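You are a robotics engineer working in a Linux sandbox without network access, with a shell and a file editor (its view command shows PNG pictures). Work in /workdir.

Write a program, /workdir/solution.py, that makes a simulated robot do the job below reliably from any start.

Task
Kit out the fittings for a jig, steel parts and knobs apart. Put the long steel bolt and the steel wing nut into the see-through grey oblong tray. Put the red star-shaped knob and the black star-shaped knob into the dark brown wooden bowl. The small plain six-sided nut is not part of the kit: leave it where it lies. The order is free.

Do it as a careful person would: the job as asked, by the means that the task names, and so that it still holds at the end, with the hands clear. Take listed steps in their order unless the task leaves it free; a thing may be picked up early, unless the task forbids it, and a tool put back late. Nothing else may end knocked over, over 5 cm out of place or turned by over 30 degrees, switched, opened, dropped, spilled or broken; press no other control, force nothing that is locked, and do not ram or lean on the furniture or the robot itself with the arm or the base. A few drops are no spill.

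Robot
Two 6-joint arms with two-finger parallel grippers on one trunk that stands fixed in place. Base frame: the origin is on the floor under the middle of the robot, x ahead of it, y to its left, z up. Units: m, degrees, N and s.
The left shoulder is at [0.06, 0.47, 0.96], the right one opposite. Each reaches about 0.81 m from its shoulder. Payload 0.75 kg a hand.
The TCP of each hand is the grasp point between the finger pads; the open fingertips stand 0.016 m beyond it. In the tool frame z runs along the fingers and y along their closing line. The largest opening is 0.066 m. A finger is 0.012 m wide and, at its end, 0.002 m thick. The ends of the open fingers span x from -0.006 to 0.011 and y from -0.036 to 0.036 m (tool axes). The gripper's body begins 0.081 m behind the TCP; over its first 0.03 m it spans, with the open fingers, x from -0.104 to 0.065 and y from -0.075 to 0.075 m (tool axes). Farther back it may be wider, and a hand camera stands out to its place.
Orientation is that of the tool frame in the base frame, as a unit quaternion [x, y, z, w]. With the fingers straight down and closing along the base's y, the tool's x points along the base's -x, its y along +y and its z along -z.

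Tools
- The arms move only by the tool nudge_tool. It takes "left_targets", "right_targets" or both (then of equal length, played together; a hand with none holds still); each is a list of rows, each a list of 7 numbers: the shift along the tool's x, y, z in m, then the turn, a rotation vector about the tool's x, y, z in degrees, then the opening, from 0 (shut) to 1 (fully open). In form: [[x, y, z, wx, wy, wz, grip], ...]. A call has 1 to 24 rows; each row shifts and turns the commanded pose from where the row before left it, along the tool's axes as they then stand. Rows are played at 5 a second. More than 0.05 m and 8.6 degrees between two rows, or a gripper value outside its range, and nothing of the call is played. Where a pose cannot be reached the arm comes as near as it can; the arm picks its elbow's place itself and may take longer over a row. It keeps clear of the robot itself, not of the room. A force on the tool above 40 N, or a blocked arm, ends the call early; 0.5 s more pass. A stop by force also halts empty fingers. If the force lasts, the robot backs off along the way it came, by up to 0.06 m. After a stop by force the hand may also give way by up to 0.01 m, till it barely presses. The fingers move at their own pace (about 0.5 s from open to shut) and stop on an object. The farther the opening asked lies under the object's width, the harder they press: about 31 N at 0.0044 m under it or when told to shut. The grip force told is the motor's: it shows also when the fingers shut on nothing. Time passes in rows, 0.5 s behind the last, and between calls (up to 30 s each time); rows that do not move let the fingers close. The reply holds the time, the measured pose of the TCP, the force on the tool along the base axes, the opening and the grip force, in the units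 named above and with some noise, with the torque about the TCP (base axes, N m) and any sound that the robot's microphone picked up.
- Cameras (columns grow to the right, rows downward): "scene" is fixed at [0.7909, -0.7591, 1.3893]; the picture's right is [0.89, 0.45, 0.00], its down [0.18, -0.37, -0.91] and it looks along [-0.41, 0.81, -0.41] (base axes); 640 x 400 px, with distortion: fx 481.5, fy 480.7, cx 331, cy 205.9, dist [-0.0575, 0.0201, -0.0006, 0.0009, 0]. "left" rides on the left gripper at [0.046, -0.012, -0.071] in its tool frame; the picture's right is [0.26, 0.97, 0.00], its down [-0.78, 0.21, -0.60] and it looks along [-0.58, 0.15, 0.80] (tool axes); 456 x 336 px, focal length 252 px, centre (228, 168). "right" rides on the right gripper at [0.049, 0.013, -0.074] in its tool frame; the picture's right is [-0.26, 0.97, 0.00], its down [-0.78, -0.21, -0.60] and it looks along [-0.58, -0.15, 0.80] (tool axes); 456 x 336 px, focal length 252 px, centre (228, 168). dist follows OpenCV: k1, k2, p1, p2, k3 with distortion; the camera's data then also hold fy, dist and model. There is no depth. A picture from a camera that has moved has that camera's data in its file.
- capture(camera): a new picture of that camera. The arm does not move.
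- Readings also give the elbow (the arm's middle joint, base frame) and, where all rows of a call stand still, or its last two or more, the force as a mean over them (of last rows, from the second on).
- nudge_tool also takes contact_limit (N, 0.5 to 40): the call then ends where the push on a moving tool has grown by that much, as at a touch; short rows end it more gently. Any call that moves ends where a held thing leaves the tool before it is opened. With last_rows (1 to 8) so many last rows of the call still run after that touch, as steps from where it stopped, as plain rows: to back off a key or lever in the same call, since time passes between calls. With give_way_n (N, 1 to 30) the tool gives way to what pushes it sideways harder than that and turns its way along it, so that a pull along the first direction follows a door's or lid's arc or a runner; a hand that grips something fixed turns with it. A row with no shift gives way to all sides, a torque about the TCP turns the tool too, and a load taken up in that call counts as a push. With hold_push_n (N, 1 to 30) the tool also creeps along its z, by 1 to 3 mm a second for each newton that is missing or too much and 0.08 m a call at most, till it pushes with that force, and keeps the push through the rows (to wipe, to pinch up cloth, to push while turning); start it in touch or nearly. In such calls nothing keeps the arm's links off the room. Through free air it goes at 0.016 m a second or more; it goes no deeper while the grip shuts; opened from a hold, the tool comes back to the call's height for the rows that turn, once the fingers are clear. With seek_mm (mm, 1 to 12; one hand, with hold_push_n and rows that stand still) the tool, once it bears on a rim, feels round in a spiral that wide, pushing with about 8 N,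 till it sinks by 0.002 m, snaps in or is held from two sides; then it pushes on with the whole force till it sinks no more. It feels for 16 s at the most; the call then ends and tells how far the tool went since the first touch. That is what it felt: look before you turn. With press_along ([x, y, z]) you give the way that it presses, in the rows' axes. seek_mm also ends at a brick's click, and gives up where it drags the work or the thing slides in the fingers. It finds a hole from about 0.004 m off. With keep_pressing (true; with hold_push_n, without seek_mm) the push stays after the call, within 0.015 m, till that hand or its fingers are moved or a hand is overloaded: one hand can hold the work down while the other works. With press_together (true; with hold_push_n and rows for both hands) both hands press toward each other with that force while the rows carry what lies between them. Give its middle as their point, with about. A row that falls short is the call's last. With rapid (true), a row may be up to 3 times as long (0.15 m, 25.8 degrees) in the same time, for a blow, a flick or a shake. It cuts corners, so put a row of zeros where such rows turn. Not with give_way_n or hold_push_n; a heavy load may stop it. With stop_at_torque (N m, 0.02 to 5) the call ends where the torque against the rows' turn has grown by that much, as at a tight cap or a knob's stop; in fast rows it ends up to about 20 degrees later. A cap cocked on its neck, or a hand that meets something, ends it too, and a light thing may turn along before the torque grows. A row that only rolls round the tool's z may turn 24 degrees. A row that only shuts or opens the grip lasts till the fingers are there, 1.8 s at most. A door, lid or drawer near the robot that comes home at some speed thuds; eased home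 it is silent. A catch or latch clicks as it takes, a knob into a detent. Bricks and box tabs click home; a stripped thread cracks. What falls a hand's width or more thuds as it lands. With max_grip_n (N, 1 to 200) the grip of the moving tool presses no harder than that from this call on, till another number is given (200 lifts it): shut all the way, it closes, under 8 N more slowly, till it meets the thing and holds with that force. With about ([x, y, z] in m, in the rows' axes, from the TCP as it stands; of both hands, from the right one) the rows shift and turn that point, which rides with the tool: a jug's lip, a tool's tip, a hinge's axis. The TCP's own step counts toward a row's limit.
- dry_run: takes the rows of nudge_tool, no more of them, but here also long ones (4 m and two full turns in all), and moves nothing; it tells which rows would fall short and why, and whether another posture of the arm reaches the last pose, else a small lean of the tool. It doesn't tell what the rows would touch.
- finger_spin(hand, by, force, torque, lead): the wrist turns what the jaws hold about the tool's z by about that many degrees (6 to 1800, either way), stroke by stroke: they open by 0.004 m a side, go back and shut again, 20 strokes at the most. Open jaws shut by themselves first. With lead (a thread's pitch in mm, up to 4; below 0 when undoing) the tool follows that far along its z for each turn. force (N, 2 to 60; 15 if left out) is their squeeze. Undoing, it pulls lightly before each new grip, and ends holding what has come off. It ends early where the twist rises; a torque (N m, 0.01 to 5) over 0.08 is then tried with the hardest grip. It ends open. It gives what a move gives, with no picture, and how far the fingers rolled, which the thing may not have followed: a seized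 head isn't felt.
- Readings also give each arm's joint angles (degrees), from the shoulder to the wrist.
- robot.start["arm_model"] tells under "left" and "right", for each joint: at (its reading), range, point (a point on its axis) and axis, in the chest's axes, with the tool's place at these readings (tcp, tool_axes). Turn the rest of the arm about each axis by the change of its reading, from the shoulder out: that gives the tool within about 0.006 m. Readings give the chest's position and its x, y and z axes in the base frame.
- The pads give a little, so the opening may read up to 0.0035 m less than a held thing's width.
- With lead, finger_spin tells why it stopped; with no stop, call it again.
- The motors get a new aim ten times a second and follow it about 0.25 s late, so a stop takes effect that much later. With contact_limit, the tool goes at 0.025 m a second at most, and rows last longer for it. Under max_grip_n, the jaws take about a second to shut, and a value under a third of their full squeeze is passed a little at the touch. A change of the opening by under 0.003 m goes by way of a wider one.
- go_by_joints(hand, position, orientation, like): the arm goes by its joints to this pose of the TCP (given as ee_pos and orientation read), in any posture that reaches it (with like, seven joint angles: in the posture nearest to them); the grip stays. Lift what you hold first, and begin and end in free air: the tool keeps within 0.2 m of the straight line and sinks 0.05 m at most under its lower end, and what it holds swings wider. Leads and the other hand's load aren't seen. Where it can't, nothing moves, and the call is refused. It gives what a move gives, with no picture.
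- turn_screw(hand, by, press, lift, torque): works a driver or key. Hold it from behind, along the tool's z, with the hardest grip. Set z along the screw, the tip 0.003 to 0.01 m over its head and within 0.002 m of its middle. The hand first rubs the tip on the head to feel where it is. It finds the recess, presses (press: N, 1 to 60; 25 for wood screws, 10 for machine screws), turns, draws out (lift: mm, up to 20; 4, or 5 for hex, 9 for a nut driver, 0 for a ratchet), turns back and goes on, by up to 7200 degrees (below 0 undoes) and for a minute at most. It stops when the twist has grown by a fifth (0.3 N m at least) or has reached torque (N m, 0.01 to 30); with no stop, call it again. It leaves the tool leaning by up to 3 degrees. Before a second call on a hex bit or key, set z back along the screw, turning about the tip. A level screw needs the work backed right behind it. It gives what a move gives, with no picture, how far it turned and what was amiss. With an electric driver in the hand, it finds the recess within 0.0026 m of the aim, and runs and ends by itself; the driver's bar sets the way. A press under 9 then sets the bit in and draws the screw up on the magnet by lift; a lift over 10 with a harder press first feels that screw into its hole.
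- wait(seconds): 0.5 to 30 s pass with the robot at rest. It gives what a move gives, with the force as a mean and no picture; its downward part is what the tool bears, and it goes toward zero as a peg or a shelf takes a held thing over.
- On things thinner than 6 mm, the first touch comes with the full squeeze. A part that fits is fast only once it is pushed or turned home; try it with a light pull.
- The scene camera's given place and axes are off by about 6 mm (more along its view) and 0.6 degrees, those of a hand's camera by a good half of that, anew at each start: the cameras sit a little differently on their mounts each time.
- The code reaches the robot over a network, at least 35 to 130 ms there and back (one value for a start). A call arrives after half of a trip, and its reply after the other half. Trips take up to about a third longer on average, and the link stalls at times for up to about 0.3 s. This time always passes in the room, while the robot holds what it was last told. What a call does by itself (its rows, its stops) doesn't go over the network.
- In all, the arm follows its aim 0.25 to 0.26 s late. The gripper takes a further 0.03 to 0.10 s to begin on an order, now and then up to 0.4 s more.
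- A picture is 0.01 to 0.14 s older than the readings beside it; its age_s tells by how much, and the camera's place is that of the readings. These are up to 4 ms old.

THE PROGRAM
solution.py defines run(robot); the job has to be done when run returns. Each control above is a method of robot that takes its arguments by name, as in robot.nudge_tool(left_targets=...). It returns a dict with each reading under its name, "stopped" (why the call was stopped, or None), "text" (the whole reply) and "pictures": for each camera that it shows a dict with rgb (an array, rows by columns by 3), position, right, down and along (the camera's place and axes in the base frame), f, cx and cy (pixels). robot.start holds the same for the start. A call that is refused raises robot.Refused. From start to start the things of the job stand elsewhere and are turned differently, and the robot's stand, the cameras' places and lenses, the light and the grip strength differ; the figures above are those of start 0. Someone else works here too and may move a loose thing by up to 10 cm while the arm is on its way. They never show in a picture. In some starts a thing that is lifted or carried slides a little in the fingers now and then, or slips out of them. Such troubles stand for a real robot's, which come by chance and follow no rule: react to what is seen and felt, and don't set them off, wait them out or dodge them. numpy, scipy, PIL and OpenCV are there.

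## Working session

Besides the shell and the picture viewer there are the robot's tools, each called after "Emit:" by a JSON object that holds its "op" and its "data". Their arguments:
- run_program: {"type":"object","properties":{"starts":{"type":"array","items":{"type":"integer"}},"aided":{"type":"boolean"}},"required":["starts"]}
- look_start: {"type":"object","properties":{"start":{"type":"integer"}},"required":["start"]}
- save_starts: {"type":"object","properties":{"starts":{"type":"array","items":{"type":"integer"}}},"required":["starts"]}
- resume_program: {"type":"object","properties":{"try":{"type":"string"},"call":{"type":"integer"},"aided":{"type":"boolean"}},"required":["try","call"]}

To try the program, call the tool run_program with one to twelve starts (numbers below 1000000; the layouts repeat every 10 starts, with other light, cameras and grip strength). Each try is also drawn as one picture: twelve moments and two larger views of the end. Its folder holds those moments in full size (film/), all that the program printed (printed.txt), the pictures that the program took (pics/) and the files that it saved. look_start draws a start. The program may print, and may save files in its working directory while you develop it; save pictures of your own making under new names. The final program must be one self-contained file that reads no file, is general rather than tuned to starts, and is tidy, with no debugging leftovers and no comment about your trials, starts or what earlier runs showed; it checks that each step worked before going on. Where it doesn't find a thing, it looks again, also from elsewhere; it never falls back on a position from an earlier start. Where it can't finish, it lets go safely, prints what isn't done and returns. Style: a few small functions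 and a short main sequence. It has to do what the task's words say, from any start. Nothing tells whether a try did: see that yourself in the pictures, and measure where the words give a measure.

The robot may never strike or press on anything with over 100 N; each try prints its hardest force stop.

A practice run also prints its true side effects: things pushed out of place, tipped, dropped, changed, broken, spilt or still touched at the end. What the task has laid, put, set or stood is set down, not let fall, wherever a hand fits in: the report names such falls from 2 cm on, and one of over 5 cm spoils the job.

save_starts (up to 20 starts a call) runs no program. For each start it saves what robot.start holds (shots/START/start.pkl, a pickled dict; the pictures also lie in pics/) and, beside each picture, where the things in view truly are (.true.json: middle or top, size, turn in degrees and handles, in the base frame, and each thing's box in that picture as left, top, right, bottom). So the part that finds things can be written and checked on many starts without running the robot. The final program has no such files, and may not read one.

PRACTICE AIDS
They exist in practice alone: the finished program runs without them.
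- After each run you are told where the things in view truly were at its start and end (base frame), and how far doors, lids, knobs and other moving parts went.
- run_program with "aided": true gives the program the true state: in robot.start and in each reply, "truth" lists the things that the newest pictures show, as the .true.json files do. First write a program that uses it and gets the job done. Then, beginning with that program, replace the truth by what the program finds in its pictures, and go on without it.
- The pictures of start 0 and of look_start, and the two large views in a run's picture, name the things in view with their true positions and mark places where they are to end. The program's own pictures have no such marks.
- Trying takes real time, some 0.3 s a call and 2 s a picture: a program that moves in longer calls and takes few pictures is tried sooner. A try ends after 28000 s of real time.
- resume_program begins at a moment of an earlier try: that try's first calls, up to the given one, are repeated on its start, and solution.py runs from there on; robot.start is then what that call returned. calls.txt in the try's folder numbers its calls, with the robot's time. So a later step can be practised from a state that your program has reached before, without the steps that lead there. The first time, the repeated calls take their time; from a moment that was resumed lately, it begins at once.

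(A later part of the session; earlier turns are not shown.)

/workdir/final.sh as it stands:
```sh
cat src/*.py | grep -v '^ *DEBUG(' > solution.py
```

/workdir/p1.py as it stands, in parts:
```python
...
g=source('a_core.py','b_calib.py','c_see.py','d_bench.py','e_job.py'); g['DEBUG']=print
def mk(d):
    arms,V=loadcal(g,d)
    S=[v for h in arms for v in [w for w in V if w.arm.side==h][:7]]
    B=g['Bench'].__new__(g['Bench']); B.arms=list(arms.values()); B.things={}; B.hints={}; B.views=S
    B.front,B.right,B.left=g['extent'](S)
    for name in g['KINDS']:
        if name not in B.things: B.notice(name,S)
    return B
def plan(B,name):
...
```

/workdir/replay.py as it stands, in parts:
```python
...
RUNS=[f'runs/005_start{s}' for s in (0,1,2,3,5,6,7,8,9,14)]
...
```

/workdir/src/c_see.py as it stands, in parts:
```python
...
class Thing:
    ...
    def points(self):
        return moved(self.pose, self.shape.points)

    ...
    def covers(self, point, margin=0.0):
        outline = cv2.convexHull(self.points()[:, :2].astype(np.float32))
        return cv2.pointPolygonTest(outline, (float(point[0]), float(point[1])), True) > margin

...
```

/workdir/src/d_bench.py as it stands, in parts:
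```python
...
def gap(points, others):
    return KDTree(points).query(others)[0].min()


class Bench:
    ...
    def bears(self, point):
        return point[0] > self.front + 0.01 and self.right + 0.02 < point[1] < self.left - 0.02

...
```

```bash
cd /workdir && cat src/b_calib.py src/c_see.py
```

```text
# ---------------------------------------------------------------- calibration

TEXEL = 0.0015
BENCH_GRID = np.stack(np.meshgrid(np.arange(0.24, 1.0, TEXEL), np.arange(-0.62, 0.62, TEXEL), [BENCH],
                                  indexing="ij"), -1)[:, :, 0].astype(np.float32)
DITHER = np.random.default_rng(0).normal(0, 0.001, BENCH_GRID.shape[:2]).astype(np.float32)


def find_tips(views):
    """Pixels of the open fingertips' corners: the fingers are what stays dark in every picture."""
    brightest = np.max([view.rgb.mean(2) for view in views], 0).astype(np.float32)
    tips = []
    for corner, inward in zip(views[0].project(moved(views[0].tool, TIP_CORNERS)), (1, -1)):
        window = cv2.resize(cv2.getRectSubPix(brightest, (60, 60), tuple(corner)), None, fx=4, fy=4)
        rows, columns = np.nonzero(window < np.percentile(window, [3, 70]).mean())
        tip = np.argmax(inward * columns - rows)
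        tips.append(corner + (np.array([columns[tip], rows[tip]]) + 0.5) / 4 - 30)
    return np.array(tips)


def bare_bench(view):
    """Where on the grid the view shows nothing but bench."""
    light, warmth, _ = view.tones()
    plain = (view.on_bench & (abs(warmth - 0.02) < 0.11) & (abs(light + 0.1) < 0.4)).astype(np.uint8)
    plain = cv2.erode(cv2.morphologyEx(plain, cv2.MORPH_CLOSE, disc(1)), disc(3))
    near = np.linalg.norm(BENCH_GRID - view.camera[:3, 3], axis=-1) < min(0.55, 3 * (view.camera[2, 3] - BENCH))
    return cv2.remap(plain, view.project(BENCH_GRID).astype(np.float32), None, cv2.INTER_NEAREST) * near


def extent(views):
    """Where the bare bench ends: at the front, to the right and to the left."""
    bare, xs, ys = np.max([bare_bench(view) for view in views], 0), BENCH_GRID[:, 0, 0], BENCH_GRID[0, :, 1]
    before = xs[(bare[:, abs(ys) < 0.45].mean(1) < 0.3) & (xs < 0.5)]
    across = ys[bare[abs(xs - 0.6) < 0.15].mean(0) > 0.15]
    return before.max(initial=0.3), across.min(initial=-0.3), across.max(initial=0.3)


def flatten(view):
    """Keep with the view the bench's specks and scratches as they would look from straight above."""
    seen = bare_bench(view).astype(np.float32)
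    flat = cv2.remap(view.tones()[0], view.project(BENCH_GRID).astype(np.float32), None, cv2.INTER_LINEAR) * seen
    fine, coarse = (cv2.GaussianBlur(flat, (0, 0), s) / (cv2.GaussianBlur(seen, (0, 0), s) + 1e-6) for s in (0.8, 4))
    view.grain = np.uint8(128 + 4200 * np.where(seen > 0, np.clip(fine - coarse, -0.03, 0.03), DITHER))
    view.usable, view.flattened_as = cv2.blur(seen, (33, 33)) > 0.85, copy.copy(view)


def match(one, other, search, half=16):
    """The same spots of the bench in two views, as pixels of each."""
    wide, pairs = half + search, []
    middles = np.argwhere((one.usable & other.usable)[wide:-wide:12, wide:-wide:12]) * 12 + wide
    for i, j in middles[::len(middles) // 40 + 1]:
        fit = cv2.matchTemplate(other.grain[i - wide:i + wide + 1, j - wide:j + wide + 1],
                                one.grain[i - half:i + half + 1, j - half:j + half + 1], cv2.TM_CCOEFF_NORMED)
        _, best, _, (x, y) = cv2.minMaxLoc(fit)
        if best < 0.45 or min(x, y) == 0 or max(x, y) == 2 * search:
            continue
        before, after = fit[[y - 1, y], [x, x - 1]], fit[[y + 1, y], [x, x + 1]]
        shift = np.array([y, x]) - search + (after - before) / (4 * best - 2 * (before + after) + 1e-9)
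        if cv2.circle(fit, (x, y), 5, 0, -1).max() < 0.8 * best:
            pairs.append([BENCH_GRID[i, j], BENCH_GRID[i, j] + np.r_[shift * TEXEL, 0]])
    if len(pairs) < 4:
        return []
    pairs = np.array(pairs)
    return [(one, other, one.flattened_as.project(pairs[:, 0]), other.flattened_as.project(pairs[:, 1]))]


def fit_errors(arms, views, matches, scale):
    """Set the arms' errors so that matched spots coincide and the fingertips are where they are seen."""
    views = [view for view in views if view.arm in arms]
    matches = [m for m in matches if m[0].arm in arms or m[1].arm in arms]

    def misfit(values):
        for arm, part in zip(arms, values.reshape(len(arms), -1)):
            arm.errors = part * Arm.SPREAD
        for view in views:
            view.update()
        spots = np.concatenate([[[0, 0]]] + [np.vstack([other.project(one.ground(here)) - there,
                                                        one.project(other.ground(there)) - here])
                                             for one, other, here, there in matches]).ravel()
        softened = np.sign(spots) * scale * np.sqrt(np.log1p((spots / scale) ** 2))
        firsts = [next(view for view in views if view.arm is arm) for arm in arms]
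        tips = [view.project(moved(view.tool, TIP_CORNERS)) - view.arm.tips for view in firsts]
        return np.r_[softened, 3 * np.ravel(tips), values]

    start = np.concatenate([arm.errors / Arm.SPREAD for arm in arms])
    misfit(least_squares(misfit, start, max_nfev=10, ftol=1e-4).x)


def calibrate(arms, views):
    """Measure the arms' errors from overlapping views, coarsely and then finely; returns the matches."""
    for arm in arms:
        arm.tips = find_tips([view for view in views if view.arm is arm])
    for search, scales in ((40, (10, 2)), (10, (0.7,))):
        for view in views:
            flatten(view)
        matches = [m for k, one in enumerate(views) for other in views[:k] for m in match(one, other, search)]
        for scale in scales:
            fit_errors(arms, views, matches, scale)
    return matches


def refine(view, views, matches):
    """Add a new view to the calibration, which keeps it true in the posture at hand."""
    flatten(view)
    nearest = sorted(views, key=lambda other: -np.count_nonzero(view.usable & other.usable))[:4]
    found = [m for other in nearest for m in match(view, other, 8)]
    if found:
        views.append(view)
        matches += found
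        fit_errors([view.arm], views, matches, 0.7)


def survey(arm):
    """Views of the arm's half of the bench, taken clear of what the first of them show at its side."""
    views = []
    for ahead, out, heading, tilt, roll in SURVEY:
        if len(views) >= 3:
            out = min(out, max(arm.outward * np.array(extent(views)[1:])) - 0.08)
        with contextlib.suppress(Trouble):      # a view from short of the pose serves too
            arm.go(hand_pose((ahead, arm.outward * out, HIGH), -arm.outward * heading, tilt, -arm.outward * roll), 0.03)
        views.append(View(arm))
        arm.bench_colour = np.median(np.vstack([view.log()[view.on_bench] for view in views]), 0)
    with contextlib.suppress(Trouble):
        arm.go(arm.rest_pose(), 0.03)
    return views

# ---------------------------------------------------------------- shapes

def rings(*levels):
    """A body of revolution from (radius, height) pairs, in mm."""
    points = []
    for radius, height in levels:
        angles = np.linspace(0, 2 * np.pi, max(12, int(radius * 0.8)), endpoint=False)
        points.append(np.c_[radius * np.cos(angles), radius * np.sin(angles), np.full_like(angles, height)])
    return np.vstack(points) / 1000


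class Shape:
    """A thing in one way of lying, as convex parts. It is gripped at `grip`, closing along its y."""

    def __init__(self, parts, grip=(0, 0, 0), width=0, period=360, unseen=(), tipped=(0, 0, 0)):
        pose = frame(rotvec=np.radians(tipped))
        pose[2, 3] = -moved(pose, np.vstack([*parts, *unseen]))[:, 2].min()
        pose[:2, 3] = -moved(pose, np.array(grip) / 1000)[:2]
        self.parts = [moved(pose, part) for part in parts]
        self.points = moved(pose, np.vstack([*parts, *unseen]))
        self.grip, self.width, self.period = moved(pose, np.array(grip) / 1000), width / 1000, period
        self.middle = np.vstack(self.parts).mean(0)
        self.radius = np.linalg.norm(self.points[:, :2], axis=1).max()


BOLT = [rings((9.2, -23), (9.2, -15.5)), rings(*[(5, z) for z in np.linspace(-15.5, 35, 7)])]
WING = np.array([[x, y, z] for x, z in [(4, 2), (4, 10), (13, 18), (17, 19), (19, 15), (14, 7)]
                 for y in (-1.2, 1.2)]) / 1000
WING_NUT = [rings((7.5, 0), (6, 10)), WING, WING * [-1, 1, 1]]
STAR = [rings((19, 0), (20, 4), (20, 10), (18, 14), (10, 14))]
STUD_AND_POINTS = [rings((4, 20), (4, 30), (4, 40)), rings((23, 2), (23, 12))]
KNOB = [Shape(STAR, (0, 0, 30), 8, period=0, unseen=STUD_AND_POINTS),
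        Shape(STAR, (0, 0, 7), 43, unseen=STUD_AND_POINTS, tipped=(0, 120, 0))]
TRAY = np.array([[*point, z] for point in grid((-0.09, 0.09), (-0.05, 0.05), step=0.007)
                 for z in ([0, 0.002] if abs(point[0]) < 0.089 and abs(point[1]) < 0.049 else [0, 0.035])])
BOWL = rings((33, 0), (50, 12), (63, 28), (70, 42), (73, 55), (68, 55), (65, 42), (58, 29), (53, 22), (47, 16),
             (41, 11), (34, 7), (26, 6), (18, 6), (10, 6), (2, 6))

# For each thing: what it looks like, and its ways of lying.
KINDS = {
    "tray": ("grey", [Shape([TRAY], period=180)]),
    "bowl": ("brown", [Shape([BOWL], period=0)]),
    "red knob": ("red", KNOB),
    "black knob": ("black", KNOB),
    "bolt": ("steel", [Shape(BOLT, width=10, tipped=(0, 93, 0))]),
    "wing nut": ("steel", [Shape(WING_NUT, (0, 0, 6), 13, period=180),
                           Shape(WING_NUT, (0, 0, 6), 13, tipped=(105, 0, 0))]),
    "nut": ("steel", [Shape([rings((9, 0), (9, 8))], period=0)]),
}

# For each container: the height of its floor, and where in it things may be set down.
ROOM = {"tray": (0.002, grid((-0.054, 0.054), (-0.012, 0.012), (0, 0), step=0.018)),
        "bowl": (0.01, rings((22, 0), (29, 0), (36, 0)))}


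class Thing:
    """A thing at a place (x, y, turn and height over the bench), with how well the views bear that out."""

    def __init__(self, name, shape, place):
        self.name, self.shape, self.place = name, shape, np.array(place, float)
        self.pose = frame((*self.place[:2], BENCH + self.place[3]), (0, 0, self.place[2]))
        self.position = self.pose[:3, 3]
        self.gain = self.score = self.seen = 0.0

    def points(self):
        return moved(self.pose, self.shape.points)

    def middle(self):
        return moved(self.pose, self.shape.middle)

    def covers(self, point, margin=0.0):
        outline = cv2.convexHull(self.points()[:, :2].astype(np.float32))
        return cv2.pointPolygonTest(outline, (float(point[0]), float(point[1])), True) > margin

    def shifted(self, shift):
        return Thing(self.name, self.shape, self.place + [shift[0], shift[1], 0, 0])


# ---------------------------------------------------------------- recognition

def ramp(value, low, high):
    return np.clip((value - low) / (high - low), 0, 1)


def local_median(image, scale, size):
    coded = np.clip(128 + image * scale, 0, 255).astype(np.uint8)
    return (cv2.medianBlur(coded, int(np.clip(size, 15, 121)) | 1) - 127.5) / scale


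def brown(view):
    light, warmth, redness = view.tones()
    return ramp(warmth + 0.15 * light, 0.0, 0.1) * ramp(redness, 0.6, 0.4) * ramp(light, -0.1, -0.3), True


def red(view):
    return ramp(view.tones()[2], 0.3, 0.6), cv2.erode(brown(view)[0], disc(2)) < 0.5


def black(view):
    """Dark and without tint. A glossy face may shine grey, which counts too where it lies amid the bowl's brown."""
    (light, warmth, _), wood = view.tones(), brown(view)[0]
    outlines, _ = cv2.findContours(np.uint8(wood > 0.5), cv2.RETR_EXTERNAL, cv2.CHAIN_APPROX_SIMPLE)
    dark = np.maximum(ramp(light, -0.5, -0.85), cv2.drawContours(np.zeros_like(wood), outlines, -1, 1, cv2.FILLED))
    return dark * ramp(warmth + 0.18 * light, -0.11, -0.21), cv2.erode(wood, disc(2)) < 0.5


def grey(view):
    """Cooler than the bench; that cannot be told in front of the bowl, nor where the picture is overexposed."""
    light, warmth, _ = view.tones()
    telling = (cv2.dilate(brown(view)[0], disc(2)) < 0.5) & (view.log()[..., 0] < np.log(242))
    return ramp(warmth, -0.13, -0.21) * ramp(light, -0.9, -0.6), telling


def steel(view):
    """Steel mirrors the room, so it is whatever differs from the bench or the tray around it."""
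    (light, warmth, _), size = view.tones(), view.focal * 0.035 / (view.camera[2, 3] - BENCH + 0.03)
    ground_light, ground_warmth = local_median(light, 100, size), local_median(warmth, 250, size)
    tint = np.where(ground_warmth < -0.12, warmth - ground_warmth, np.minimum(warmth - ground_warmth, 0))
    amount = ramp(np.hypot((light - ground_light) / 0.5, tint / 0.14), 0, 1)
    return amount, (ground_light > -0.85) & (ground_warmth < 0.16)


LOOKS = {"brown": brown, "red": red, "black": black, "grey": grey, "steel": steel}


def red_peeps_out(bowl, view):
    """Whether any red shows in the bowl's mouth: the red knob may lie all but hidden under the other."""
    mouth = view.silhouette([moved(bowl.pose, rings((60, 55)))]) * view.free
    return np.count_nonzero(red(view)[0] * mouth > 0.6) > 2


def evidence(view, look):
    """For each pixel, how much it has this look (0 to 1), and whether it can tell."""
    amount, telling = LOOKS[look](view)
    telling = (view.on_bench & telling).astype(np.float32)
    return (amount * telling).astype(np.float32), telling


def gain(thing, views):
    """The area of the thing's outline that has its look, less the area that has not."""
    total = 0.0
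    for view in views:
        amount, telling = evidence(view, KINDS[thing.name][0])
        outlines = [cv2.convexHull((view.project(moved(thing.pose, part)) * 8).astype(np.int32))
                    for part in thing.shape.parts]
        corners = np.vstack(outlines)[:, 0] // 8
        (left, top), (right, bottom) = np.maximum(corners.min(0), 0), np.maximum(corners.max(0) + 2, 0)
        window = np.s_[top:bottom, left:right]
        votes = (2 * amount[window] - telling[window]) * view.areas[window]
        if votes.size:
            mask = np.zeros(votes.shape, np.uint8)
            for outline in outlines:
                cv2.fillConvexPoly(mask, outline - np.int32([left * 8, top * 8]), 1, shift=3)
            total += votes[mask > 0].sum()
    return total


def contrast(thing, view):
    """How far the thing's outline stands out from its surround, and the share of it that is in view."""
    amount, telling = evidence(view, KINDS[thing.name][0])
    parts, pixel = [moved(thing.pose, part) for part in thing.shape.parts], view.pixel_size(thing.position)
    inside = view.silhouette(parts)
    away = cv2.distanceTransform(1 - inside, cv2.DIST_L2, 3) * pixel
    inside, around = inside * telling, ((away > 0.003 + pixel) & (away < 0.010 + pixel)) * telling
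    hull = cv2.convexHull(view.project(np.vstack(parts)).astype(np.float32))
    shown = cv2.fillConvexPoly(np.zeros_like(telling), hull.astype(np.int32), 1) * telling
    return ((amount * inside).sum() / (inside.sum() + 1) - (amount * around).sum() / (around.sum() + 1),
            min(1.0, shown.sum() / (cv2.contourArea(hull) + 1)))


def settle(thing, views, reach):
    """Shift and turn the thing, by steps from `reach` down, to where it fits the views best."""
    thing = Thing(thing.name, thing.shape, thing.place)
    thing.gain = gain(thing, views)
    ways = np.diag([1, 1, 1 / thing.shape.radius, 0])[:3 if thing.shape.period else 2]
    for _ in range(60):
        before = thing
        for way in np.vstack([ways, -ways]):
            trial = Thing(thing.name, thing.shape, thing.place + way * reach)
            trial.gain = gain(trial, views)
            thing = trial if trial.gain > thing.gain else thing
        reach /= 2 if thing is before else 1
        if reach < 0.0004:
            break
    contrasts, shares = np.array([contrast(thing, view) for view in views]).T
    thing.score, thing.seen = contrasts @ shares / (shares.sum() + 1e-6), shares.sum()
    return thing


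def kin(name):
    """The things that have the same look as this one."""
    return [other for other in KINDS if KINDS[other][0] == KINDS[name][0]]


def blobs(name, views, known, height, allowed):
    """Allowed places that have the thing's look, other than on the known things; the most often seen first."""
    shape, found = min((KINDS[other][1][0] for other in kin(name)), key=lambda shape: shape.radius), []
    for view in views:
        taken = cv2.dilate(view.silhouette([thing.points() for thing in known]), disc(3))
        solid = cv2.morphologyEx((evidence(view, KINDS[name][0])[0] > 0.5) * (1 - taken), cv2.MORPH_CLOSE, disc(1))
        _, _, stats, middles = cv2.connectedComponentsWithStats(solid)
        for area, spot in zip(stats[1:, 4], view.ground(middles[1:], height + shape.middle[2])):
            area = area * (view.pixel_size(spot) / shape.radius) ** 2
            if area > 0.5 and view.pixel_size(spot) < max(0.002, shape.radius / 20) and allowed(spot):
                found.append((min(area, 2), spot))
    spots, apart = [], max(0.02, 0.6 * shape.radius)
    for _, spot in sorted(found, key=lambda blob: -sum(
            area / (1 + np.linalg.norm(blob[1] - other) / apart) ** 4 for area, other in found)):
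        if all(np.linalg.norm(spot - other) > apart for other in spots):
            spots.append(spot)
    return spots[:12]


def identify(names, spot, views, height):
    """Which of the named things, lying how, explains best what the nearest views show at the spot."""
    views = sorted((view for view in views if view.shows(spot)), key=lambda view: view.pixel_size(spot))[:3]
    fits = []
    for name in names:
        for rank, shape in enumerate(KINDS[name][1] if views else []):
            trials = [Thing(name, shape, (*(spot - moved(frame(rotvec=(0, 0, turn)), shape.middle))[:2], turn, height))
                      for turn in np.radians(np.arange(0, shape.period or 1, 20))]
            for trial in sorted(trials, key=lambda trial: -gain(trial, views))[:3]:
                fit = settle(trial, views, shape.radius / 5)
                fits.append((fit.gain - (0.1 * abs(fit.gain) if rank else 0), fit))
    return max(fits, key=lambda fit: fit[0])[1] if fits else None


def recognise(names, views, known, allowed, height=0.0, guesses=()):
    """What the views show of the named things, which have one look, in allowed places; the clearest first."""
    spots = [*guesses, *blobs(names[0], views, known, height, allowed)]
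    fits, found = [identify(names, spot, views, height) for spot in spots], []
    for thing in sorted(filter(None, fits), key=lambda thing: -thing.gain):
        if allowed(thing.position) and not any(other.covers(thing.position, -0.004) for other in known + found):
            found.append(thing)
    return sorted(found, key=lambda thing: -thing.score * min(thing.seen, 1))
```

```bash
cd /workdir && cat p7.py; echo ------; cat p1.py; echo -----; cat dev_resume.py; echo -----; cat dev_log.py; echo ----; cat mm.py
```

```text
from p1 import *
import collections
g['DEBUG']=lambda t:0
rng=np.random.default_rng(int(sys.argv[1]))
Thing=g['Thing']; gap=g['gap']
import p1; p1.print=lambda *a,**k:0
out=[]
for d in [RUNS[int(k)] for k in sys.argv[3]]:
    B=mk(d); T0=dict(B.things)
    if 'bolt' not in T0: T0['bolt']=Thing('bolt',g['KINDS']['bolt'][1][0],(.56,-.307,1.5,0))
    print('==',d,{n:np.round(t.place[:2],2).tolist() for n,t in T0.items()},flush=True)
    for trial in range(int(sys.argv[2])):
        T=dict(T0)
        for n in rng.permutation(list(T)):
            for _ in range(50):
                r=(0.04 if n in g['ROOM'] else 0.08)*np.sqrt(rng.random()); a=rng.random()*6.283
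                t=Thing(n,T0[n].shape,T0[n].place+[r*np.cos(a),r*np.sin(a),rng.random()*6.283,0])
                if not B.bears(t.position) or t.points()[:,0].min()<B.front+.02 or t.position[0]>0.80: continue
                if all(not o.covers(t.position) and not t.covers(o.position) and gap(o.points()[:,:2],t.points()[:,:2])>0.025 for m,o in T.items() if m!=n): T[n]=t; break
        B.things=dict(T); todo=list(g['JOB']); fails={}
        for name in 2*todo:
            if name not in todo: continue
            th=B.things[name]
            try: plan(B,name); todo=[x for x in todo if x!=name]; fails.pop(name,0)
            except g['Trouble'] as t:
                fails[name]=str(t); B.things[name]=th
                for a in B.arms: a.load=None
        for name,why in fails.items():
            th=T[name]; co=T[g['JOB'][name]]
            near=sorted((round(gap(o.points()[:,:2],th.points()[:,:2]),3),m) for m,o in T.items() if m!=name)[0]
            print('  FAIL',name,why,np.round(th.place[:3],2),'dist',[round(np.linalg.norm((th.position-a.shoulder)[:2]),3) for a in B.arms],'cont',np.round(co.place[:2],2),[round(np.linalg.norm((co.position-a.shoulder)[:2]),3) for a in B.arms],near,flush=True)
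        out.append((d,{n:t.place for n,t in T.items()},fails))
print(sum(bool(f) for _,_,f in out),'of',len(out))
pickle.dump(out,open(f'mc{sys.argv[1]}.pkl','wb'))
------
from replay import *
g=source('a_core.py','b_calib.py','c_see.py','d_bench.py','e_job.py'); g['DEBUG']=print
def mk(d):
    arms,V=loadcal(g,d)
    S=[v for h in arms for v in [w for w in V if w.arm.side==h][:7]]
    B=g['Bench'].__new__(g['Bench']); B.arms=list(arms.values()); B.things={}; B.hints={}; B.views=S
    B.front,B.right,B.left=g['extent'](S)
    for name in g['KINDS']:
        if name not in B.things: B.notice(name,S)
    return B
def plan(B,name):
    th,co=B.things[name],B.things[g['JOB'][name]]
    t0=time.time(); arm,pose,op=g['plan_grasp'](B,th,co); t1=time.time()
    arm.source=pose; arm.load=g['moved'](np.linalg.inv(pose),th.points()); B.forget(name,th.position)
    arm.reply=dict(arm.reply); arm.reply[arm.side+'_opening']=th.shape.width
    p,a=g['plan_release'](B,arm,co); print('    times %.1f %.1f'%(t1-t0,time.time()-t1))
    c=g['moved'](p,arm.load.mean(0))
    if co.name=='bowl': c=co.position+(c-co.position)*.7
    rel=p@np.linalg.inv(pose)@th.pose
    B.things[name]=g['Thing'](name,th.shape,(*(c if co.name=='bowl' else rel[:3,3])[:2],np.arctan2(rel[1,0],rel[0,0]),g['ROOM'][co.name][0])); arm.load=None
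if __name__=='__main__':
  for d in RUNS[int(sys.argv[1])::2]:
    print('==',d); B=mk(d)
    for name in g['JOB']:
        try: plan(B,name)
        except (g['Trouble'],KeyError) as t: print('TROUBLE',name,t)
-----

_run2 = run
def run(robot):
    import glob
    now = robot.wait(seconds=0.5)
    print('truth', [(t.get('name'), t.get('middle'), t.get('turn')) for c in ('scene',) for t in robot.capture(camera=c).get('truth', [])])
    class R:
        Refused = robot.Refused
        start = _pickle.load(open('/workdir/shots/%d/start.pkl' % START, 'rb'))
        def __getattr__(s, n): return getattr(robot, n)
    init = Arm.__init__
    def init2(s, rb, side):
        init(s, rb, side); s.reply = rb.wait(seconds=0.5)
        if s.pose()[2, 3] < HIGH - 0.05: s.go(s.raised(s.pose(), HIGH), 0.02)
    Arm.__init__ = init2
    _run2(R())
-----


# ---- development harness
import pickle as _pickle
class _Rec:
    def __init__(s, robot): s.r = robot; s.start = robot.start; s.Refused = robot.Refused; s.log = [('start', {}, robot.start)]
    def __getattr__(s, n):
        def f(**k):
            o = getattr(s.r, n)(**k); s.log.append((n, k, o)); return o
        return f
_run = run
def run(robot):
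    rec = _Rec(robot)
    try: _run(rec)
    finally:
        import resource; print('peak MB', resource.getrusage(resource.RUSAGE_SELF).ru_maxrss // 1024, 'cpu', resource.getrusage(resource.RUSAGE_SELF).ru_utime)
        _pickle.dump(rec.log, open('log.pkl', 'wb'))

_REC = []
_init = _Rec.__init__
def _init2(s, robot): _init(s, robot); _REC.append(s)
_Rec.__init__ = _init2
def DEBUG(text):
    t = next((o['time'] for n, k, o in _REC[-1].log[::-1] if 'time' in o), 0)
    print(f'[{len(_REC[-1].log) - 1} {t:.0f}s]', text)
----
import sys,cv2,numpy as np
ims=[]
for s in sys.argv[2:]:
    d,ps=s.split(':')
    for p in ps.split(','):
        import glob; f=glob.glob(f'runs/{d}/pics/{int(p):03d}_*.png')[0]
        ims.append(cv2.putText(cv2.imread(f),f'{d[-2:]}:{p}',(5,18),0,.6,(0,0,255),2))
while len(ims)%4: ims.append(ims[0]*0)
cv2.imwrite(f'v/{sys.argv[1]}.png',np.vstack([np.hstack(ims[i:i+4]) for i in range(0,len(ims),4)]))
```

```bash
cd /workdir && cat > p10.py <<'EOF'
from p1 import *
g['DEBUG']=lambda t:0
rng=np.random.default_rng(int(sys.argv[1]))
Thing=g['Thing']; gap=g['gap']
import p1; p1.print=lambda *a,**k:0
out=[]
for d in [RUNS[int(k)] for k in sys.argv[3]]:
    B=mk(d); T0=dict(B.things)
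    if 'bolt' not in T0: T0['bolt']=Thing('bolt',g['KINDS']['bolt'][1][0],(.56,-.307,1.5,0))
    print('==',d,flush=True)
    for trial in range(int(sys.argv[2])):
        T=dict(T0)
        n=rng.choice([k for k in T if k!='nut'])
        for _ in range(200):
            r=0.03+0.07*rng.random(); a=rng.random()*6.283
            t=Thing(n,T0[n].shape,T0[n].place+[r*np.cos(a),r*np.sin(a),rng.normal()*.3,0])
            if not B.bears(t.position) or t.points()[:,0].min()<B.front+.02 or t.position[0]>0.80: continue
            if all(not o.covers(t.position) and not t.covers(o.position) and gap(o.points()[:,:2],t.points()[:,:2])>0.010 for m,o in T.items() if m!=n): T[n]=t; break
        B.things=dict(T); todo=list(g['JOB']); fails={}
        for name in 2*todo:
            if name not in todo: continue
            th=B.things[name]
            try: plan(B,name); todo=[x for x in todo if x!=name]; fails.pop(name,0)
            except g['Trouble'] as t:
                fails[name]=str(t); B.things[name]=th
                for a in B.arms: a.load=None
        for name,why in fails.items():
            th=T[name]; co=T[g['JOB'][name]]
            near=sorted((round(gap(o.points()[:,:2],th.points()[:,:2]),3),m) for m,o in T.items() if m!=name)[0]
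            print('  FAIL moved',n,':',name,why,np.round(th.place[:3],2),'dist',[float(round(np.linalg.norm((th.position-a.shoulder)[:2]),3)) for a in B.arms],'cont',np.round(co.place[:2],2),[float(round(np.linalg.norm((co.position-a.shoulder)[:2]),3)) for a in B.arms],near,flush=True)
        out.append((d,{n:t.place for n,t in T.items()},fails))
print(sum(bool(f) for _,_,f in out),'of',len(out))
pickle.dump(out,open(f'mc{sys.argv[1]}.pkl','wb'))
EOF
export OMP_NUM_THREADS=1 OPENBLAS_NUM_THREADS=1
(timeout 560 python3 p10.py 101 8 01234 > mc101.txt 2>&1 &) ; timeout 560 python3 p10.py 102 8 56789 > mc102.txt 2>&1; sleep 5; cat mc101.txt mc102.txt
```

```text
== runs/005_start0
== runs/005_start1
== runs/005_start2
== runs/005_start3
== runs/005_start5
0 of 40
== runs/005_start6
== runs/005_start7
== runs/005_start8
== runs/005_start9
== runs/005_start14
0 of 40
```

```bash
cd /workdir && (cat src/*.py dev_log.py dev_resume.py; echo "START = 54") > solution.py && python3 -c "import solution" && ls shots/54
```

```text
pics
start.pkl
```

Emit:
{"op": "resume_program", "data": {"try": "027_start54", "call": 43, "aided": true}}

```text
start 54: the program ran to its end; ended at 344 s after 220 calls; force stops 0; side effects: none; picture: runs/031_start54/film.png
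truly, at the start (base frame, m): bolt middle [0.411, -0.401, 0.939], turned -48.0 degrees; clear parts tray middle [0.453, -0.252, 0.947], turned -153.0 degrees; wing nut middle [0.612, -0.248, 0.94], turned 146.0 degrees; star knob middle [0.369, 0.185, 0.95], turned -131.0 degrees; turned walnut bowl middle [0.406, -0.033, 0.957], turned -17.0 degrees; star knob middle [0.504, 0.178, 0.95], turned 10.0 degrees; spare bar lamp middle [0.528, 0.667, 0.941], turned -172.0 degrees; nut middle [0.607, -0.1, 0.934], turned 180.0 degrees
truly, at the end (base frame, m): bolt middle [0.466, -0.335, 0.942], turned 17.0 degrees; clear parts tray middle [0.452, -0.303, 0.947], turned -153.0 degrees; wing nut middle [0.453, -0.282, 0.943], turned -154.0 degrees; star knob middle [0.411, -0.042, 0.956], turned -127.0 degrees; turned walnut bowl middle [0.406, -0.033, 0.957], turned -17.0 degrees; star knob middle [0.394, -0.017, 0.968], turned -19.0 degrees; nut middle [0.607, -0.1, 0.934], turned 180.0 degrees; spare bar lamp middle [0.528, 0.667, 0.941], turned -172.0 degrees
truly, parts that move: end chest top drawer slides from 0 (shut) to 420 (open) mm: 0 at the start, 0 to 0 on the way, 0 at the end; end chest second drawer slides from 0 (shut) to 420 (open) mm: 0 at the start, 0 to 0 on the way, 0 at the end
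316s]    go left err [-0.6 -2.4  0.6] turn 0.5 D 0.544 F [10.6, -22.8, 10.5] open 0.0661 
[199 319s]    go right err [-8.9  7.9 -1.4] turn 2.2 D 0.507 F [-17.2, -5.0, -11.0] open 0.0658 
[200 320s]    go right err [ 1.  -0.1 -0.2] turn 0.5 D 0.507 F [6.0, 2.5, -3.0] open 0.0658 
[201 320s]   follow tray [ 0.6  0.  -0.4  0. ] 0.95/0.8
[201 320s]   inside bolt 0 [ 0.451 -0.344  0.312  0.002] 0.47/1.0 [array([-1., -1.,  0.])]
[201 320s]   way left [ 0.29 -0.03  1.17] gap 0.197
[202 322s]    go left err [-3.3 -0.5 -0.7] turn 0.4 D 0.553 F [-2.2, 1.3, -10.0] open 0.0661 
[203 323s]    go right err [-1.3 -3.3  1.1] turn 0.6 D 0.515 F [-17.4, -8.3, -10.6] open 0.0658 
[204 324s]    go right err [2.7 1.7 0.6] turn 0.6 D 0.515 F [-9.1, -3.7, -1.8] open 0.0658 
[205 324s]   follow tray [0. 0. 0. 0.] 0.95/0.9
[205 324s]   inside wing nut 0 [ 0.443 -0.289  0.424  0.002] 0.39/1.0 [array([-1., -0.,  0.])]
[205 324s]   way left [0.24 0.16 1.23] gap 0.141
[206 327s]    go left err [3.2 5.1 3.2] turn 1.0 D 0.511 F [4.4, -10.3, 8.5] open 0.0661 
[207 328s]    go left err [ 2.8 -1.9 -4.9] turn 1.0 D 0.511 F [-4.1, 10.5, -16.0] open 0.0661 
[208 331s]    go right err [11.4  0.6 -2. ] turn 0.4 D 0.568 F [-15.6, -21.0, -14.0] open 0.0658 
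[209 332s]    go right err [ 2.1  2.2 -2.2] turn 0.4 D 0.568 F [19.7, 23.0, 12.0] open 0.0658 
[210 332s]   follow bowl [ 0.  -3.6  0.   0. ] 0.82/0.9
[210 332s]   inside red knob 0 [ 0.409 -0.055  0.     0.01 ] 0.77/0.8 [array([  5., -13.,   0.])]
[210 332s]   peeps True
[210 332s]   way left [0.23 0.17 1.23] gap 0.142
[211 334s]    go left err [-1.8  2.7  5.5] turn 1.0 D 0.503 F [7.6, -10.3, 15.6] open 0.0661 
[212 335s]    go left err [ 1.5 -2.5 -5.2] turn 1.1 D 0.503 F [-0.1, 3.9, -0.5] open 0.0661 
[213 336s]    go right err [ 0.5 -1.3  2.1] turn 0.4 D 0.571 F [-16.0, -22.5, -15.4] open 0.0658 
[214 336s]   follow bowl [-0.9  0.   0.   0. ] 0.83/0.9
[214 336s]   inside black knob 0 [ 0.392 -0.021  0.     0.01 ] 0.86/1.0 [array([-2.,  9.,  0.])]
[215 340s]    go right err [-1.4  1.9 14. ] turn 3.1 D 0.474 F [12.4, 8.4, 10.3] open 0.0658 
[216 341s]    go right err [ 2.1  1.5 -2. ] turn 0.4 D 0.474 F [0.2, 1.7, 8.5] open 0.0658 
[217 343s]    go left err [1.1 3.1 7.6] turn 1.2 D 0.476 F [1.1, -2.0, 5.4] open 0.0661 
[218 344s]    go left err [0.7 0.  0.2] turn 0.2 D 0.476 F [2.3, 1.2, 9.0] open 0.0661 
The bolt is in the tray.
The wing nut is in the tray.
The red knob is in the bowl.
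The black knob is in the bowl.
peak MB 296 cpu 37.434579
```

```bash
cd /workdir && grep -E "^[a-z ]+: |stop|gripped| grasp |release" runs/031_start54/printed.txt; sh final.sh; awk 'length>120 {print FILENAME": "FNR": "length}' solution.py; grep -c DEBUG solution.py; wc -l solution.py; python3 -m pyflakes solution.py 2>/dev/null; python3 -c "import solution"
```

```text
[37 118s]  grasp bolt right margin 1 tilt 50 heading -39 yaw 309 open 0.034 D 0.295
bolt: it is not where it was
[62 154s]  grasp bolt right margin 1 tilt 20 heading -34 yaw 311 open 0.034 D 0.346
[80 172s]  gripped bolt 0.0084 21.9 at [ 4.7  0.4 10.7]
[80 172s]  release cost 6.0 tilt 20 load [ 0.015 -0.033  0.012] bottom 0.004 D 0.389 back 0.000 wide 0.004
[97 193s]  grasp wing nut right margin 3 tilt 22 heading -29 yaw 144 open 0.066 D 0.565
[113 209s]  gripped wing nut 0.0115 22.3 at [ 4.  -0.5 13. ]
[113 209s]  release cost 6.4 tilt 24 load [0.002 0.022 0.013] bottom 0.004 D 0.383 back 0.000 wide 0.003
[129 230s]  grasp red knob left margin 3 tilt 22 heading -43 yaw 0 open 0.066 D 0.396
[147 249s]  gripped red knob 0.0069 21.9 at [3.5 0.3 7.8]
[147 249s]  release cost 15.0 tilt 32 load [ 0.021 -0.008  0.025] bottom 0.009 D 0.563 back 0.011 wide 0.018
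[164 274s]  grasp black knob left margin 3 tilt 20 heading -34 yaw 0 open 0.066 D 0.506
[181 291s]  gripped black knob 0.0066 22.5 at [3.7 0.5 7.4]
[181 291s]  release cost 21.3 tilt 32 load [-0.017  0.024  0.035] bottom 0.018 D 0.510 back 0.000 wide -0.000
0
1069 solution.py
```

View /workdir/runs/031_start54/film.png

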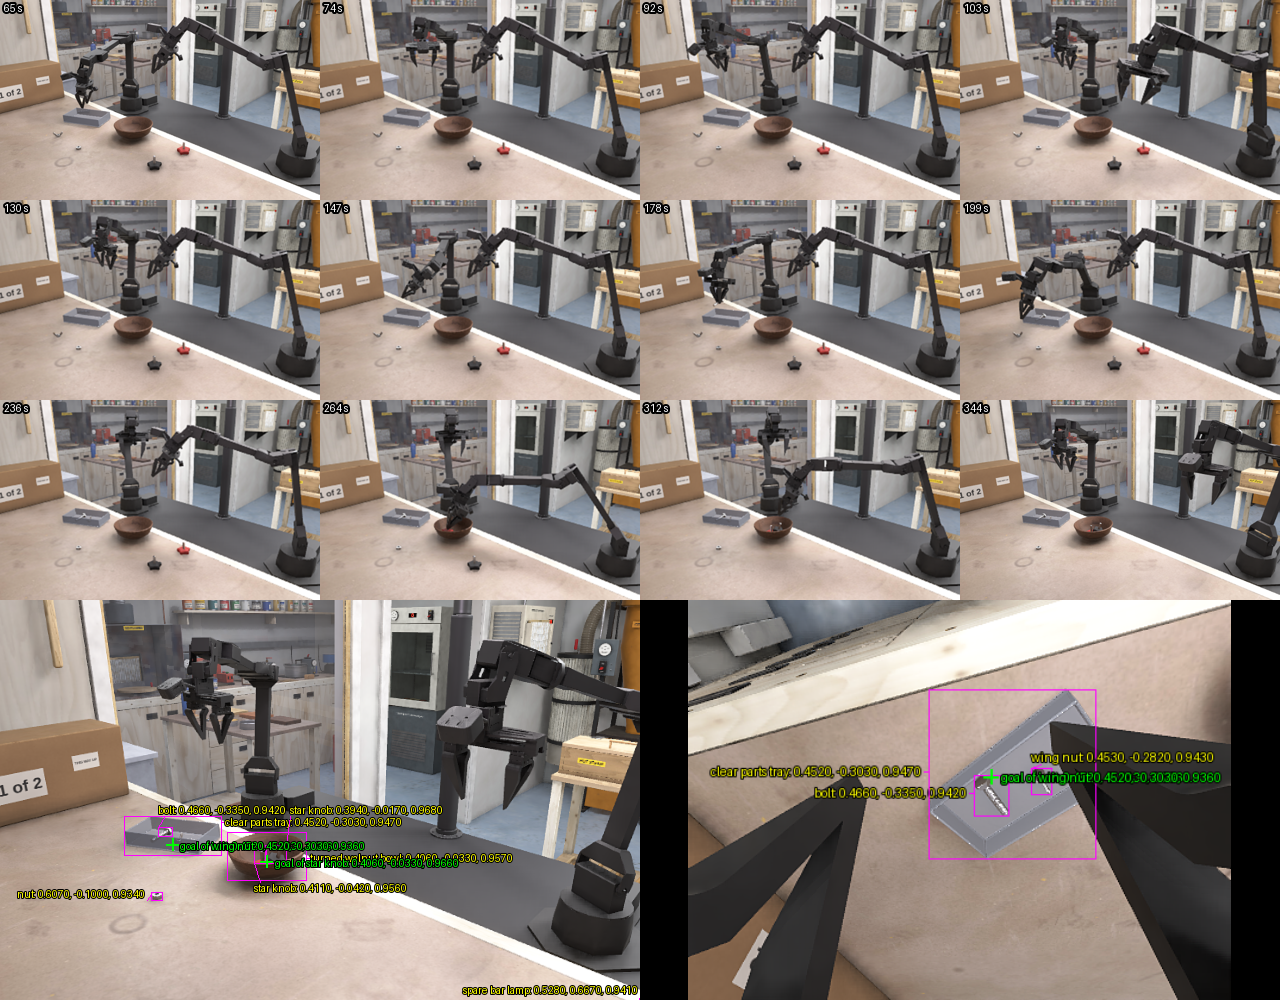

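```bash
cd /workdir && awk '/^\[3[5-9] |^\[[4-7][0-9] |^\[80 |^bolt/' runs/031_start54/printed.txt | cut -c1-150; ls runs/031_start54/pics | tr '\n' ' '
```

```text
[35 116s]    go left err [0.6 2.9 2.1] turn 0.3 D 0.543 F [18.7, -4.5, 11.7] open 0.0663 
[37 118s]    go left err [ 0.3 -3.   2. ] turn 0.8 D 0.476 F [12.9, -5.2, 10.4] open 0.0663 
[37 118s] extent 0.329 -0.587 0.536
[37 118s]   cand tray 0 [ 0.442 -0.312  2.012  0.   ] 0.95/2.2
[37 118s]   cand bowl 0 [ 0.403 -0.04   0.     0.   ] 0.92/2.6
[37 118s]   cand red knob 0 [0.369 0.182 0.    0.   ] 0.82/2.7
[37 118s]   cand black knob 0 [0.502 0.169 0.    0.   ] 0.80/2.5
[37 118s]   cand nut 0 [ 0.602 -0.109  0.     0.   ] 0.83/3.0
[37 118s]   cand wing nut 0 [ 0.605 -0.257  2.518  0.   ] 0.73/3.0
[37 118s]   cand bolt 0 [ 0.4   -0.404  5.398  0.   ] 0.68/2.9
[37 118s]  grasp bolt right margin 1 tilt 50 heading -39 yaw 309 open 0.034 D 0.295
[37 118s]   way left [ 0.29 -0.05  1.16] gap 0.120
[38 130s]    go left err [-0.7 -0.7 -0.6] turn 1.6 D 0.561 F [-8.2, 20.0, -12.3] open 0.0663 
[39 131s]    go left err [0.6 0.5 0.5] turn 0.5 D 0.561 F [9.3, -23.6, 12.9] open 0.0663 
[41 135s]    go right err [ 5.1  0.7 15.5] turn 5.8 D 0.329 F [1.1, -0.3, 6.4] open 0.0339 
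[42 136s]    go right err [ 1.4  0.6 -1.6] turn 0.8 D 0.329 F [-9.6, -7.7, -3.4] open 0.0339 
[43 137s]    go right err [1.3 1.2 1.5] turn 0.4 D 0.315 F [1.4, 1.9, 7.5] open 0.0339 
[44 137s]   follow tray [1.3 0.  0.  0. ] 0.92/1.0
[45 137s]   follow bolt [-5.7  3.1  2.9  0. ] 0.55/1.0
[46 139s]    go right err [-0.2  0.8  0.5] turn 0.8 D 0.299 F [-1.4, 2.1, 8.7] open 0.0339 
[47 139s]   follow tray [ 0.  -2.6 -1.4  0. ] 0.93/1.0
[48 139s]   follow bolt [0. 0. 0. 0.] 0.49/1.0
[49 141s]    go right err [ 0.8  0.8 -0.1] turn 0.2 D 0.294 F [1.7, 1.1, 7.2] open 0.0339 
[50 141s]   follow tray [-2.6 -2.6 -2.1  0. ] 0.95/1.0
[51 141s]   follow bolt [-1.3  1.3  1.4  0. ] 0.35/1.0
[52 142s]    go right err [0.6 0.8 0.9] turn 0.3 D 0.292 F [-2.2, 3.9, 8.5] open 0.0344 
[53 142s]   follow tray [-2.6 -2.6 -2.1  0. ] 0.95/0.9
[54 142s]   follow bolt [ 5.3  4.9 20.1  0. ] 0.68/1.0
[54 142s]   cand bolt 0 [ 0.395 -0.401  5.037  0.   ] 0.48/0.9
bolt: it is not where it was
[56 146s]    go right err [-1.3 -2.1 -2.7] turn 1.8 D 0.333 F [1.1, 0.6, -10.1] open 0.0339 
[57 148s]   way left [ 0.26 -0.1   1.13] gap 0.100
[58 149s]    go left err [ 0.8  1.4 -5.8] turn 0.9 D 0.560 F [-5.8, 17.0, -7.6] open 0.0663 
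[59 150s]    go left err [ 0.1 -0.7 -2.6] turn 0.2 D 0.560 F [-0.4, 4.1, -7.5] open 0.0663 
[60 153s]    go right err [-10.5   1.7   0.6] turn 5.6 D 0.491 F [-12.7, -1.9, -13.9] open 0.0658 
[61 154s]    go right err [ 0.  -0.5  0.8] turn 0.6 D 0.491 F [15.7, 3.5, 13.6] open 0.0658 
[62 154s]   cand bolt 0 [ 0.398 -0.405  5.436  0.   ] 0.72/1.0
[62 154s]  grasp bolt right margin 1 tilt 20 heading -34 yaw 311 open 0.034 D 0.346
[62 154s]   way left [ 0.29 -0.05  1.16] gap 0.197
[63 156s]    go left err [ 0.8 -0.1  1.2] turn 0.3 D 0.561 F [7.2, -17.5, 6.8] open 0.0663 
[65 160s]    go right err [ 0.5 -3.1 12.8] turn 5.6 D 0.383 F [3.4, 2.7, 7.2] open 0.0341 
[66 161s]    go right err [-1.4  0.3  0.9] turn 0.6 D 0.383 F [-12.6, -4.6, -6.5] open 0.0341 
[67 161s]   follow tray [ 1.9 -0.6  0.7  0. ] 0.92/1.0
[68 161s]   follow bolt [-0.   1.8 -1.4  0. ] 0.61/1.0
[69 164s]    go right err [-0.3  2.5 -0.5] turn 0.9 D 0.361 F [0.4, 1.7, 8.5] open 0.0341 
[70 164s]   follow tray [ 0.  -0.6  0.   0. ] 0.92/1.0
[71 164s]   follow bolt [-0.4  0.9  0.   0. ] 0.56/1.0
[72 166s]    go right err [ 0.2 -0.9 -0.9] turn 0.3 D 0.351 F [2.9, 0.8, 7.6] open 0.0341 
[73 166s]   follow tray [-2.6 -1.9 -1.8  0. ] 0.93/1.0
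[74 166s]   follow bolt [0.4 0.4 0.  0. ] 0.51/1.0
[75 168s]    go right err [ 1.7 -0.1  1. ] turn 0.2 D 0.347 F [1.4, 2.1, 12.4] open 0.0338 
[76 169s]    go right err [ 0.6 -0.9  1.7] turn 0.5 D 0.347 F [15.4, 6.6, 1.1] open 0.034 
[77 170s]    go right err [ 0.3 -0.6  0.9] turn 0.5 D 0.347 F [-5.9, -2.7, 4.1] open 0.034 
[78 170s]   follow tray [ 2.6  0.  -1.1  0. ] 0.94/1.0
[79 170s]   follow bolt [0. 0. 0. 0.] 0.49/1.0
[80 172s]  gripped bolt 0.0084 21.9 at [ 4.7  0.4 10.7]
[80 172s]  release cost 6.0 tilt 20 load [ 0.015 -0.033  0.012] bottom 0.004 D 0.389 back 0.000 wide 0.004
[80 172s]   way left [ 0.29 -0.05  1.16] gap 0.215
053_right.json 053_right.png 055_scene.json 055_scene.png 061_right.json 061_right.png 063_right.json 063_right.png 066_right.json 066_right.png 068_right.json 068_right.png 071_right.json 071_right.png 073_right.json 073_right.png 075_right.json 075_right.png 078_right.json 078_right.png 082_left.json 082_left.png 084_left.json 084_left.png 087_left.json 087_left.png 089_left.json 089_left.png 092_left.json 092_left.png 094_left.json 094_left.png 096_left.json 096_left.png 099_left.json 099_left.png 108_left.json 108_left.png 109_right.json 109_right.png 112_left.json 112_left.png 113_right.json 113_right.png 115_left.json 115_left.png 116_right.json 116_right.png 118_left.json 118_left.png 119_right.json 119_right.png 128_right.json 128_right.png 134_left.json 134_left.png 135_right.json 135_right.png 137_left.json 137_left.png 138_right.json 138_right.png 141_left.json 141_left.png 142_right.json 142_right.png 146_left.json 146_left.png 147_right.json 147_right.png 153_left.json 153_left.png 156_left.json 156_left.png 167_right.json 167_right.png 173_left.json 173_left.png 174_right.json 174_right.png 176_left.json 176_left.png 177_right.json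 177_right.png 179_left.json 179_left.png 180_right.json 180_right.png 182_left.json 182_left.png 183_right.json 183_right.png 189_left.json 189_left.png 192_left.json 192_left.png 202_right.json 202_right.png 210_right.json 210_right.png 211_left.json 211_left.png 213_right.json 213_right.png 214_left.json 214_left.png 216_right.json 216_right.png 217_left.json 217_left.png 219_right.json 219_right.png 220_left.json 220_left.png 227_right.json 227_right.png 232_right.json 232_right.png 240_left.json 240_left.png 247_right.json 247_right.png 248_left.json 248_left.png 250_right.json 250_right.png 251_left.json 251_left.png 253_right.json 253_right.png 254_left.json 254_left.png 256_right.json 256_right.png 257_left.json 257_left.png 263_right.json 263_right.png 267_right.json 267_right.png 276_left.json 276_left.png 280_right.json 280_right.png 284_right.json 284_right.png 290_right.json 290_right.png 294_right.json 294_right.png 
```

```bash
cd /workdir && python3 mm.py a 031_start54:109,113,116,119,135,138,142,147
```

```text
(no output)
```

View /workdir/v/a.png

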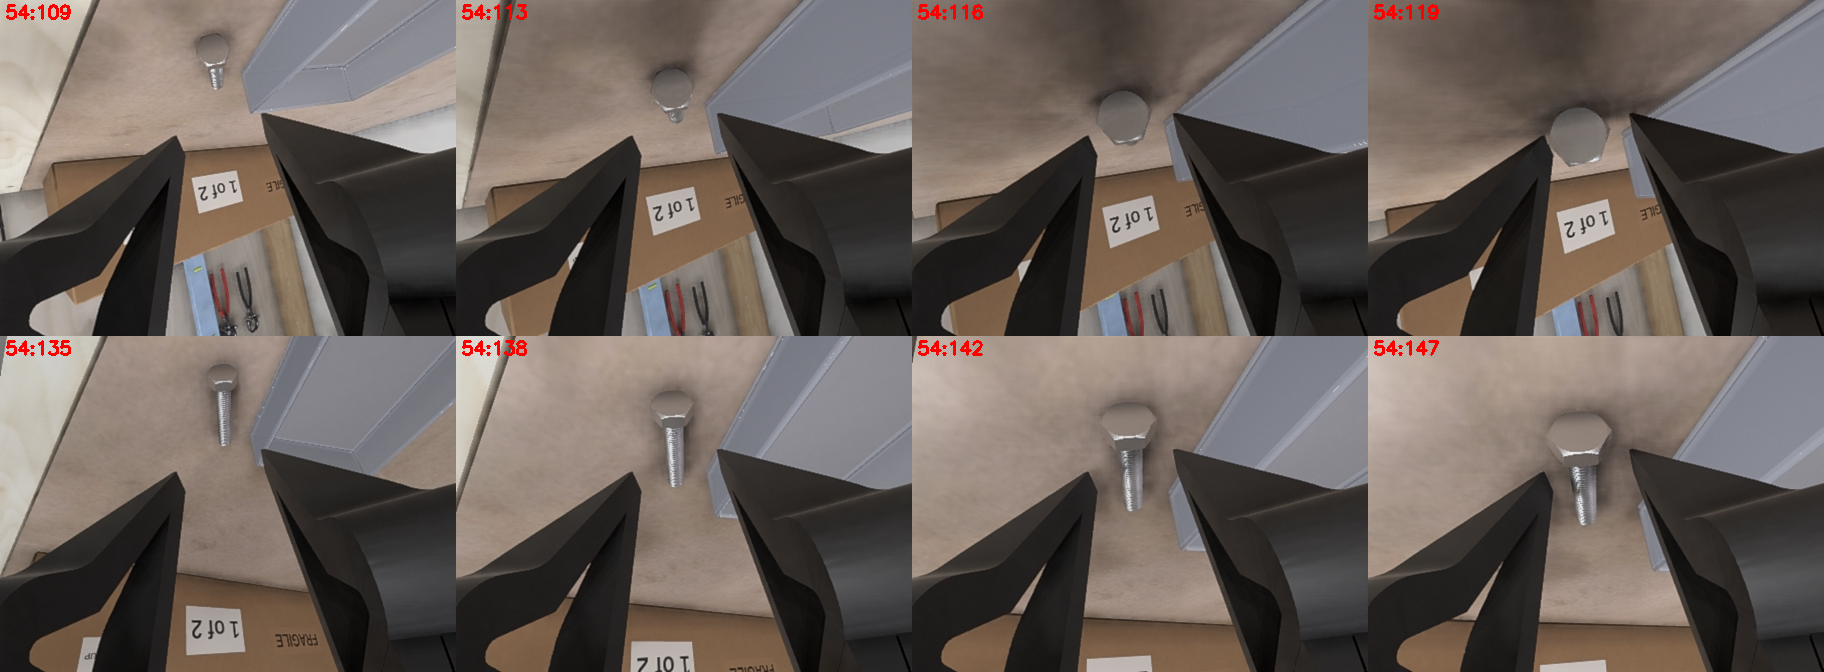

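```bash
cd /workdir && sh final.sh && cp solution.py final_v3.py && rm -rf src_bak32 && cp -r src src_bak32 && grep -n -E "DEBUG|open\(|pickle|truth" solution.py; md5sum solution.py; free -m
```

```text
7deb5c0428da108b0890821e1681b088  solution.py
               total        used        free      shared  buff/cache   available
Mem:            3984         326        3319          13         563        3658
Swap:              0           0           0
```

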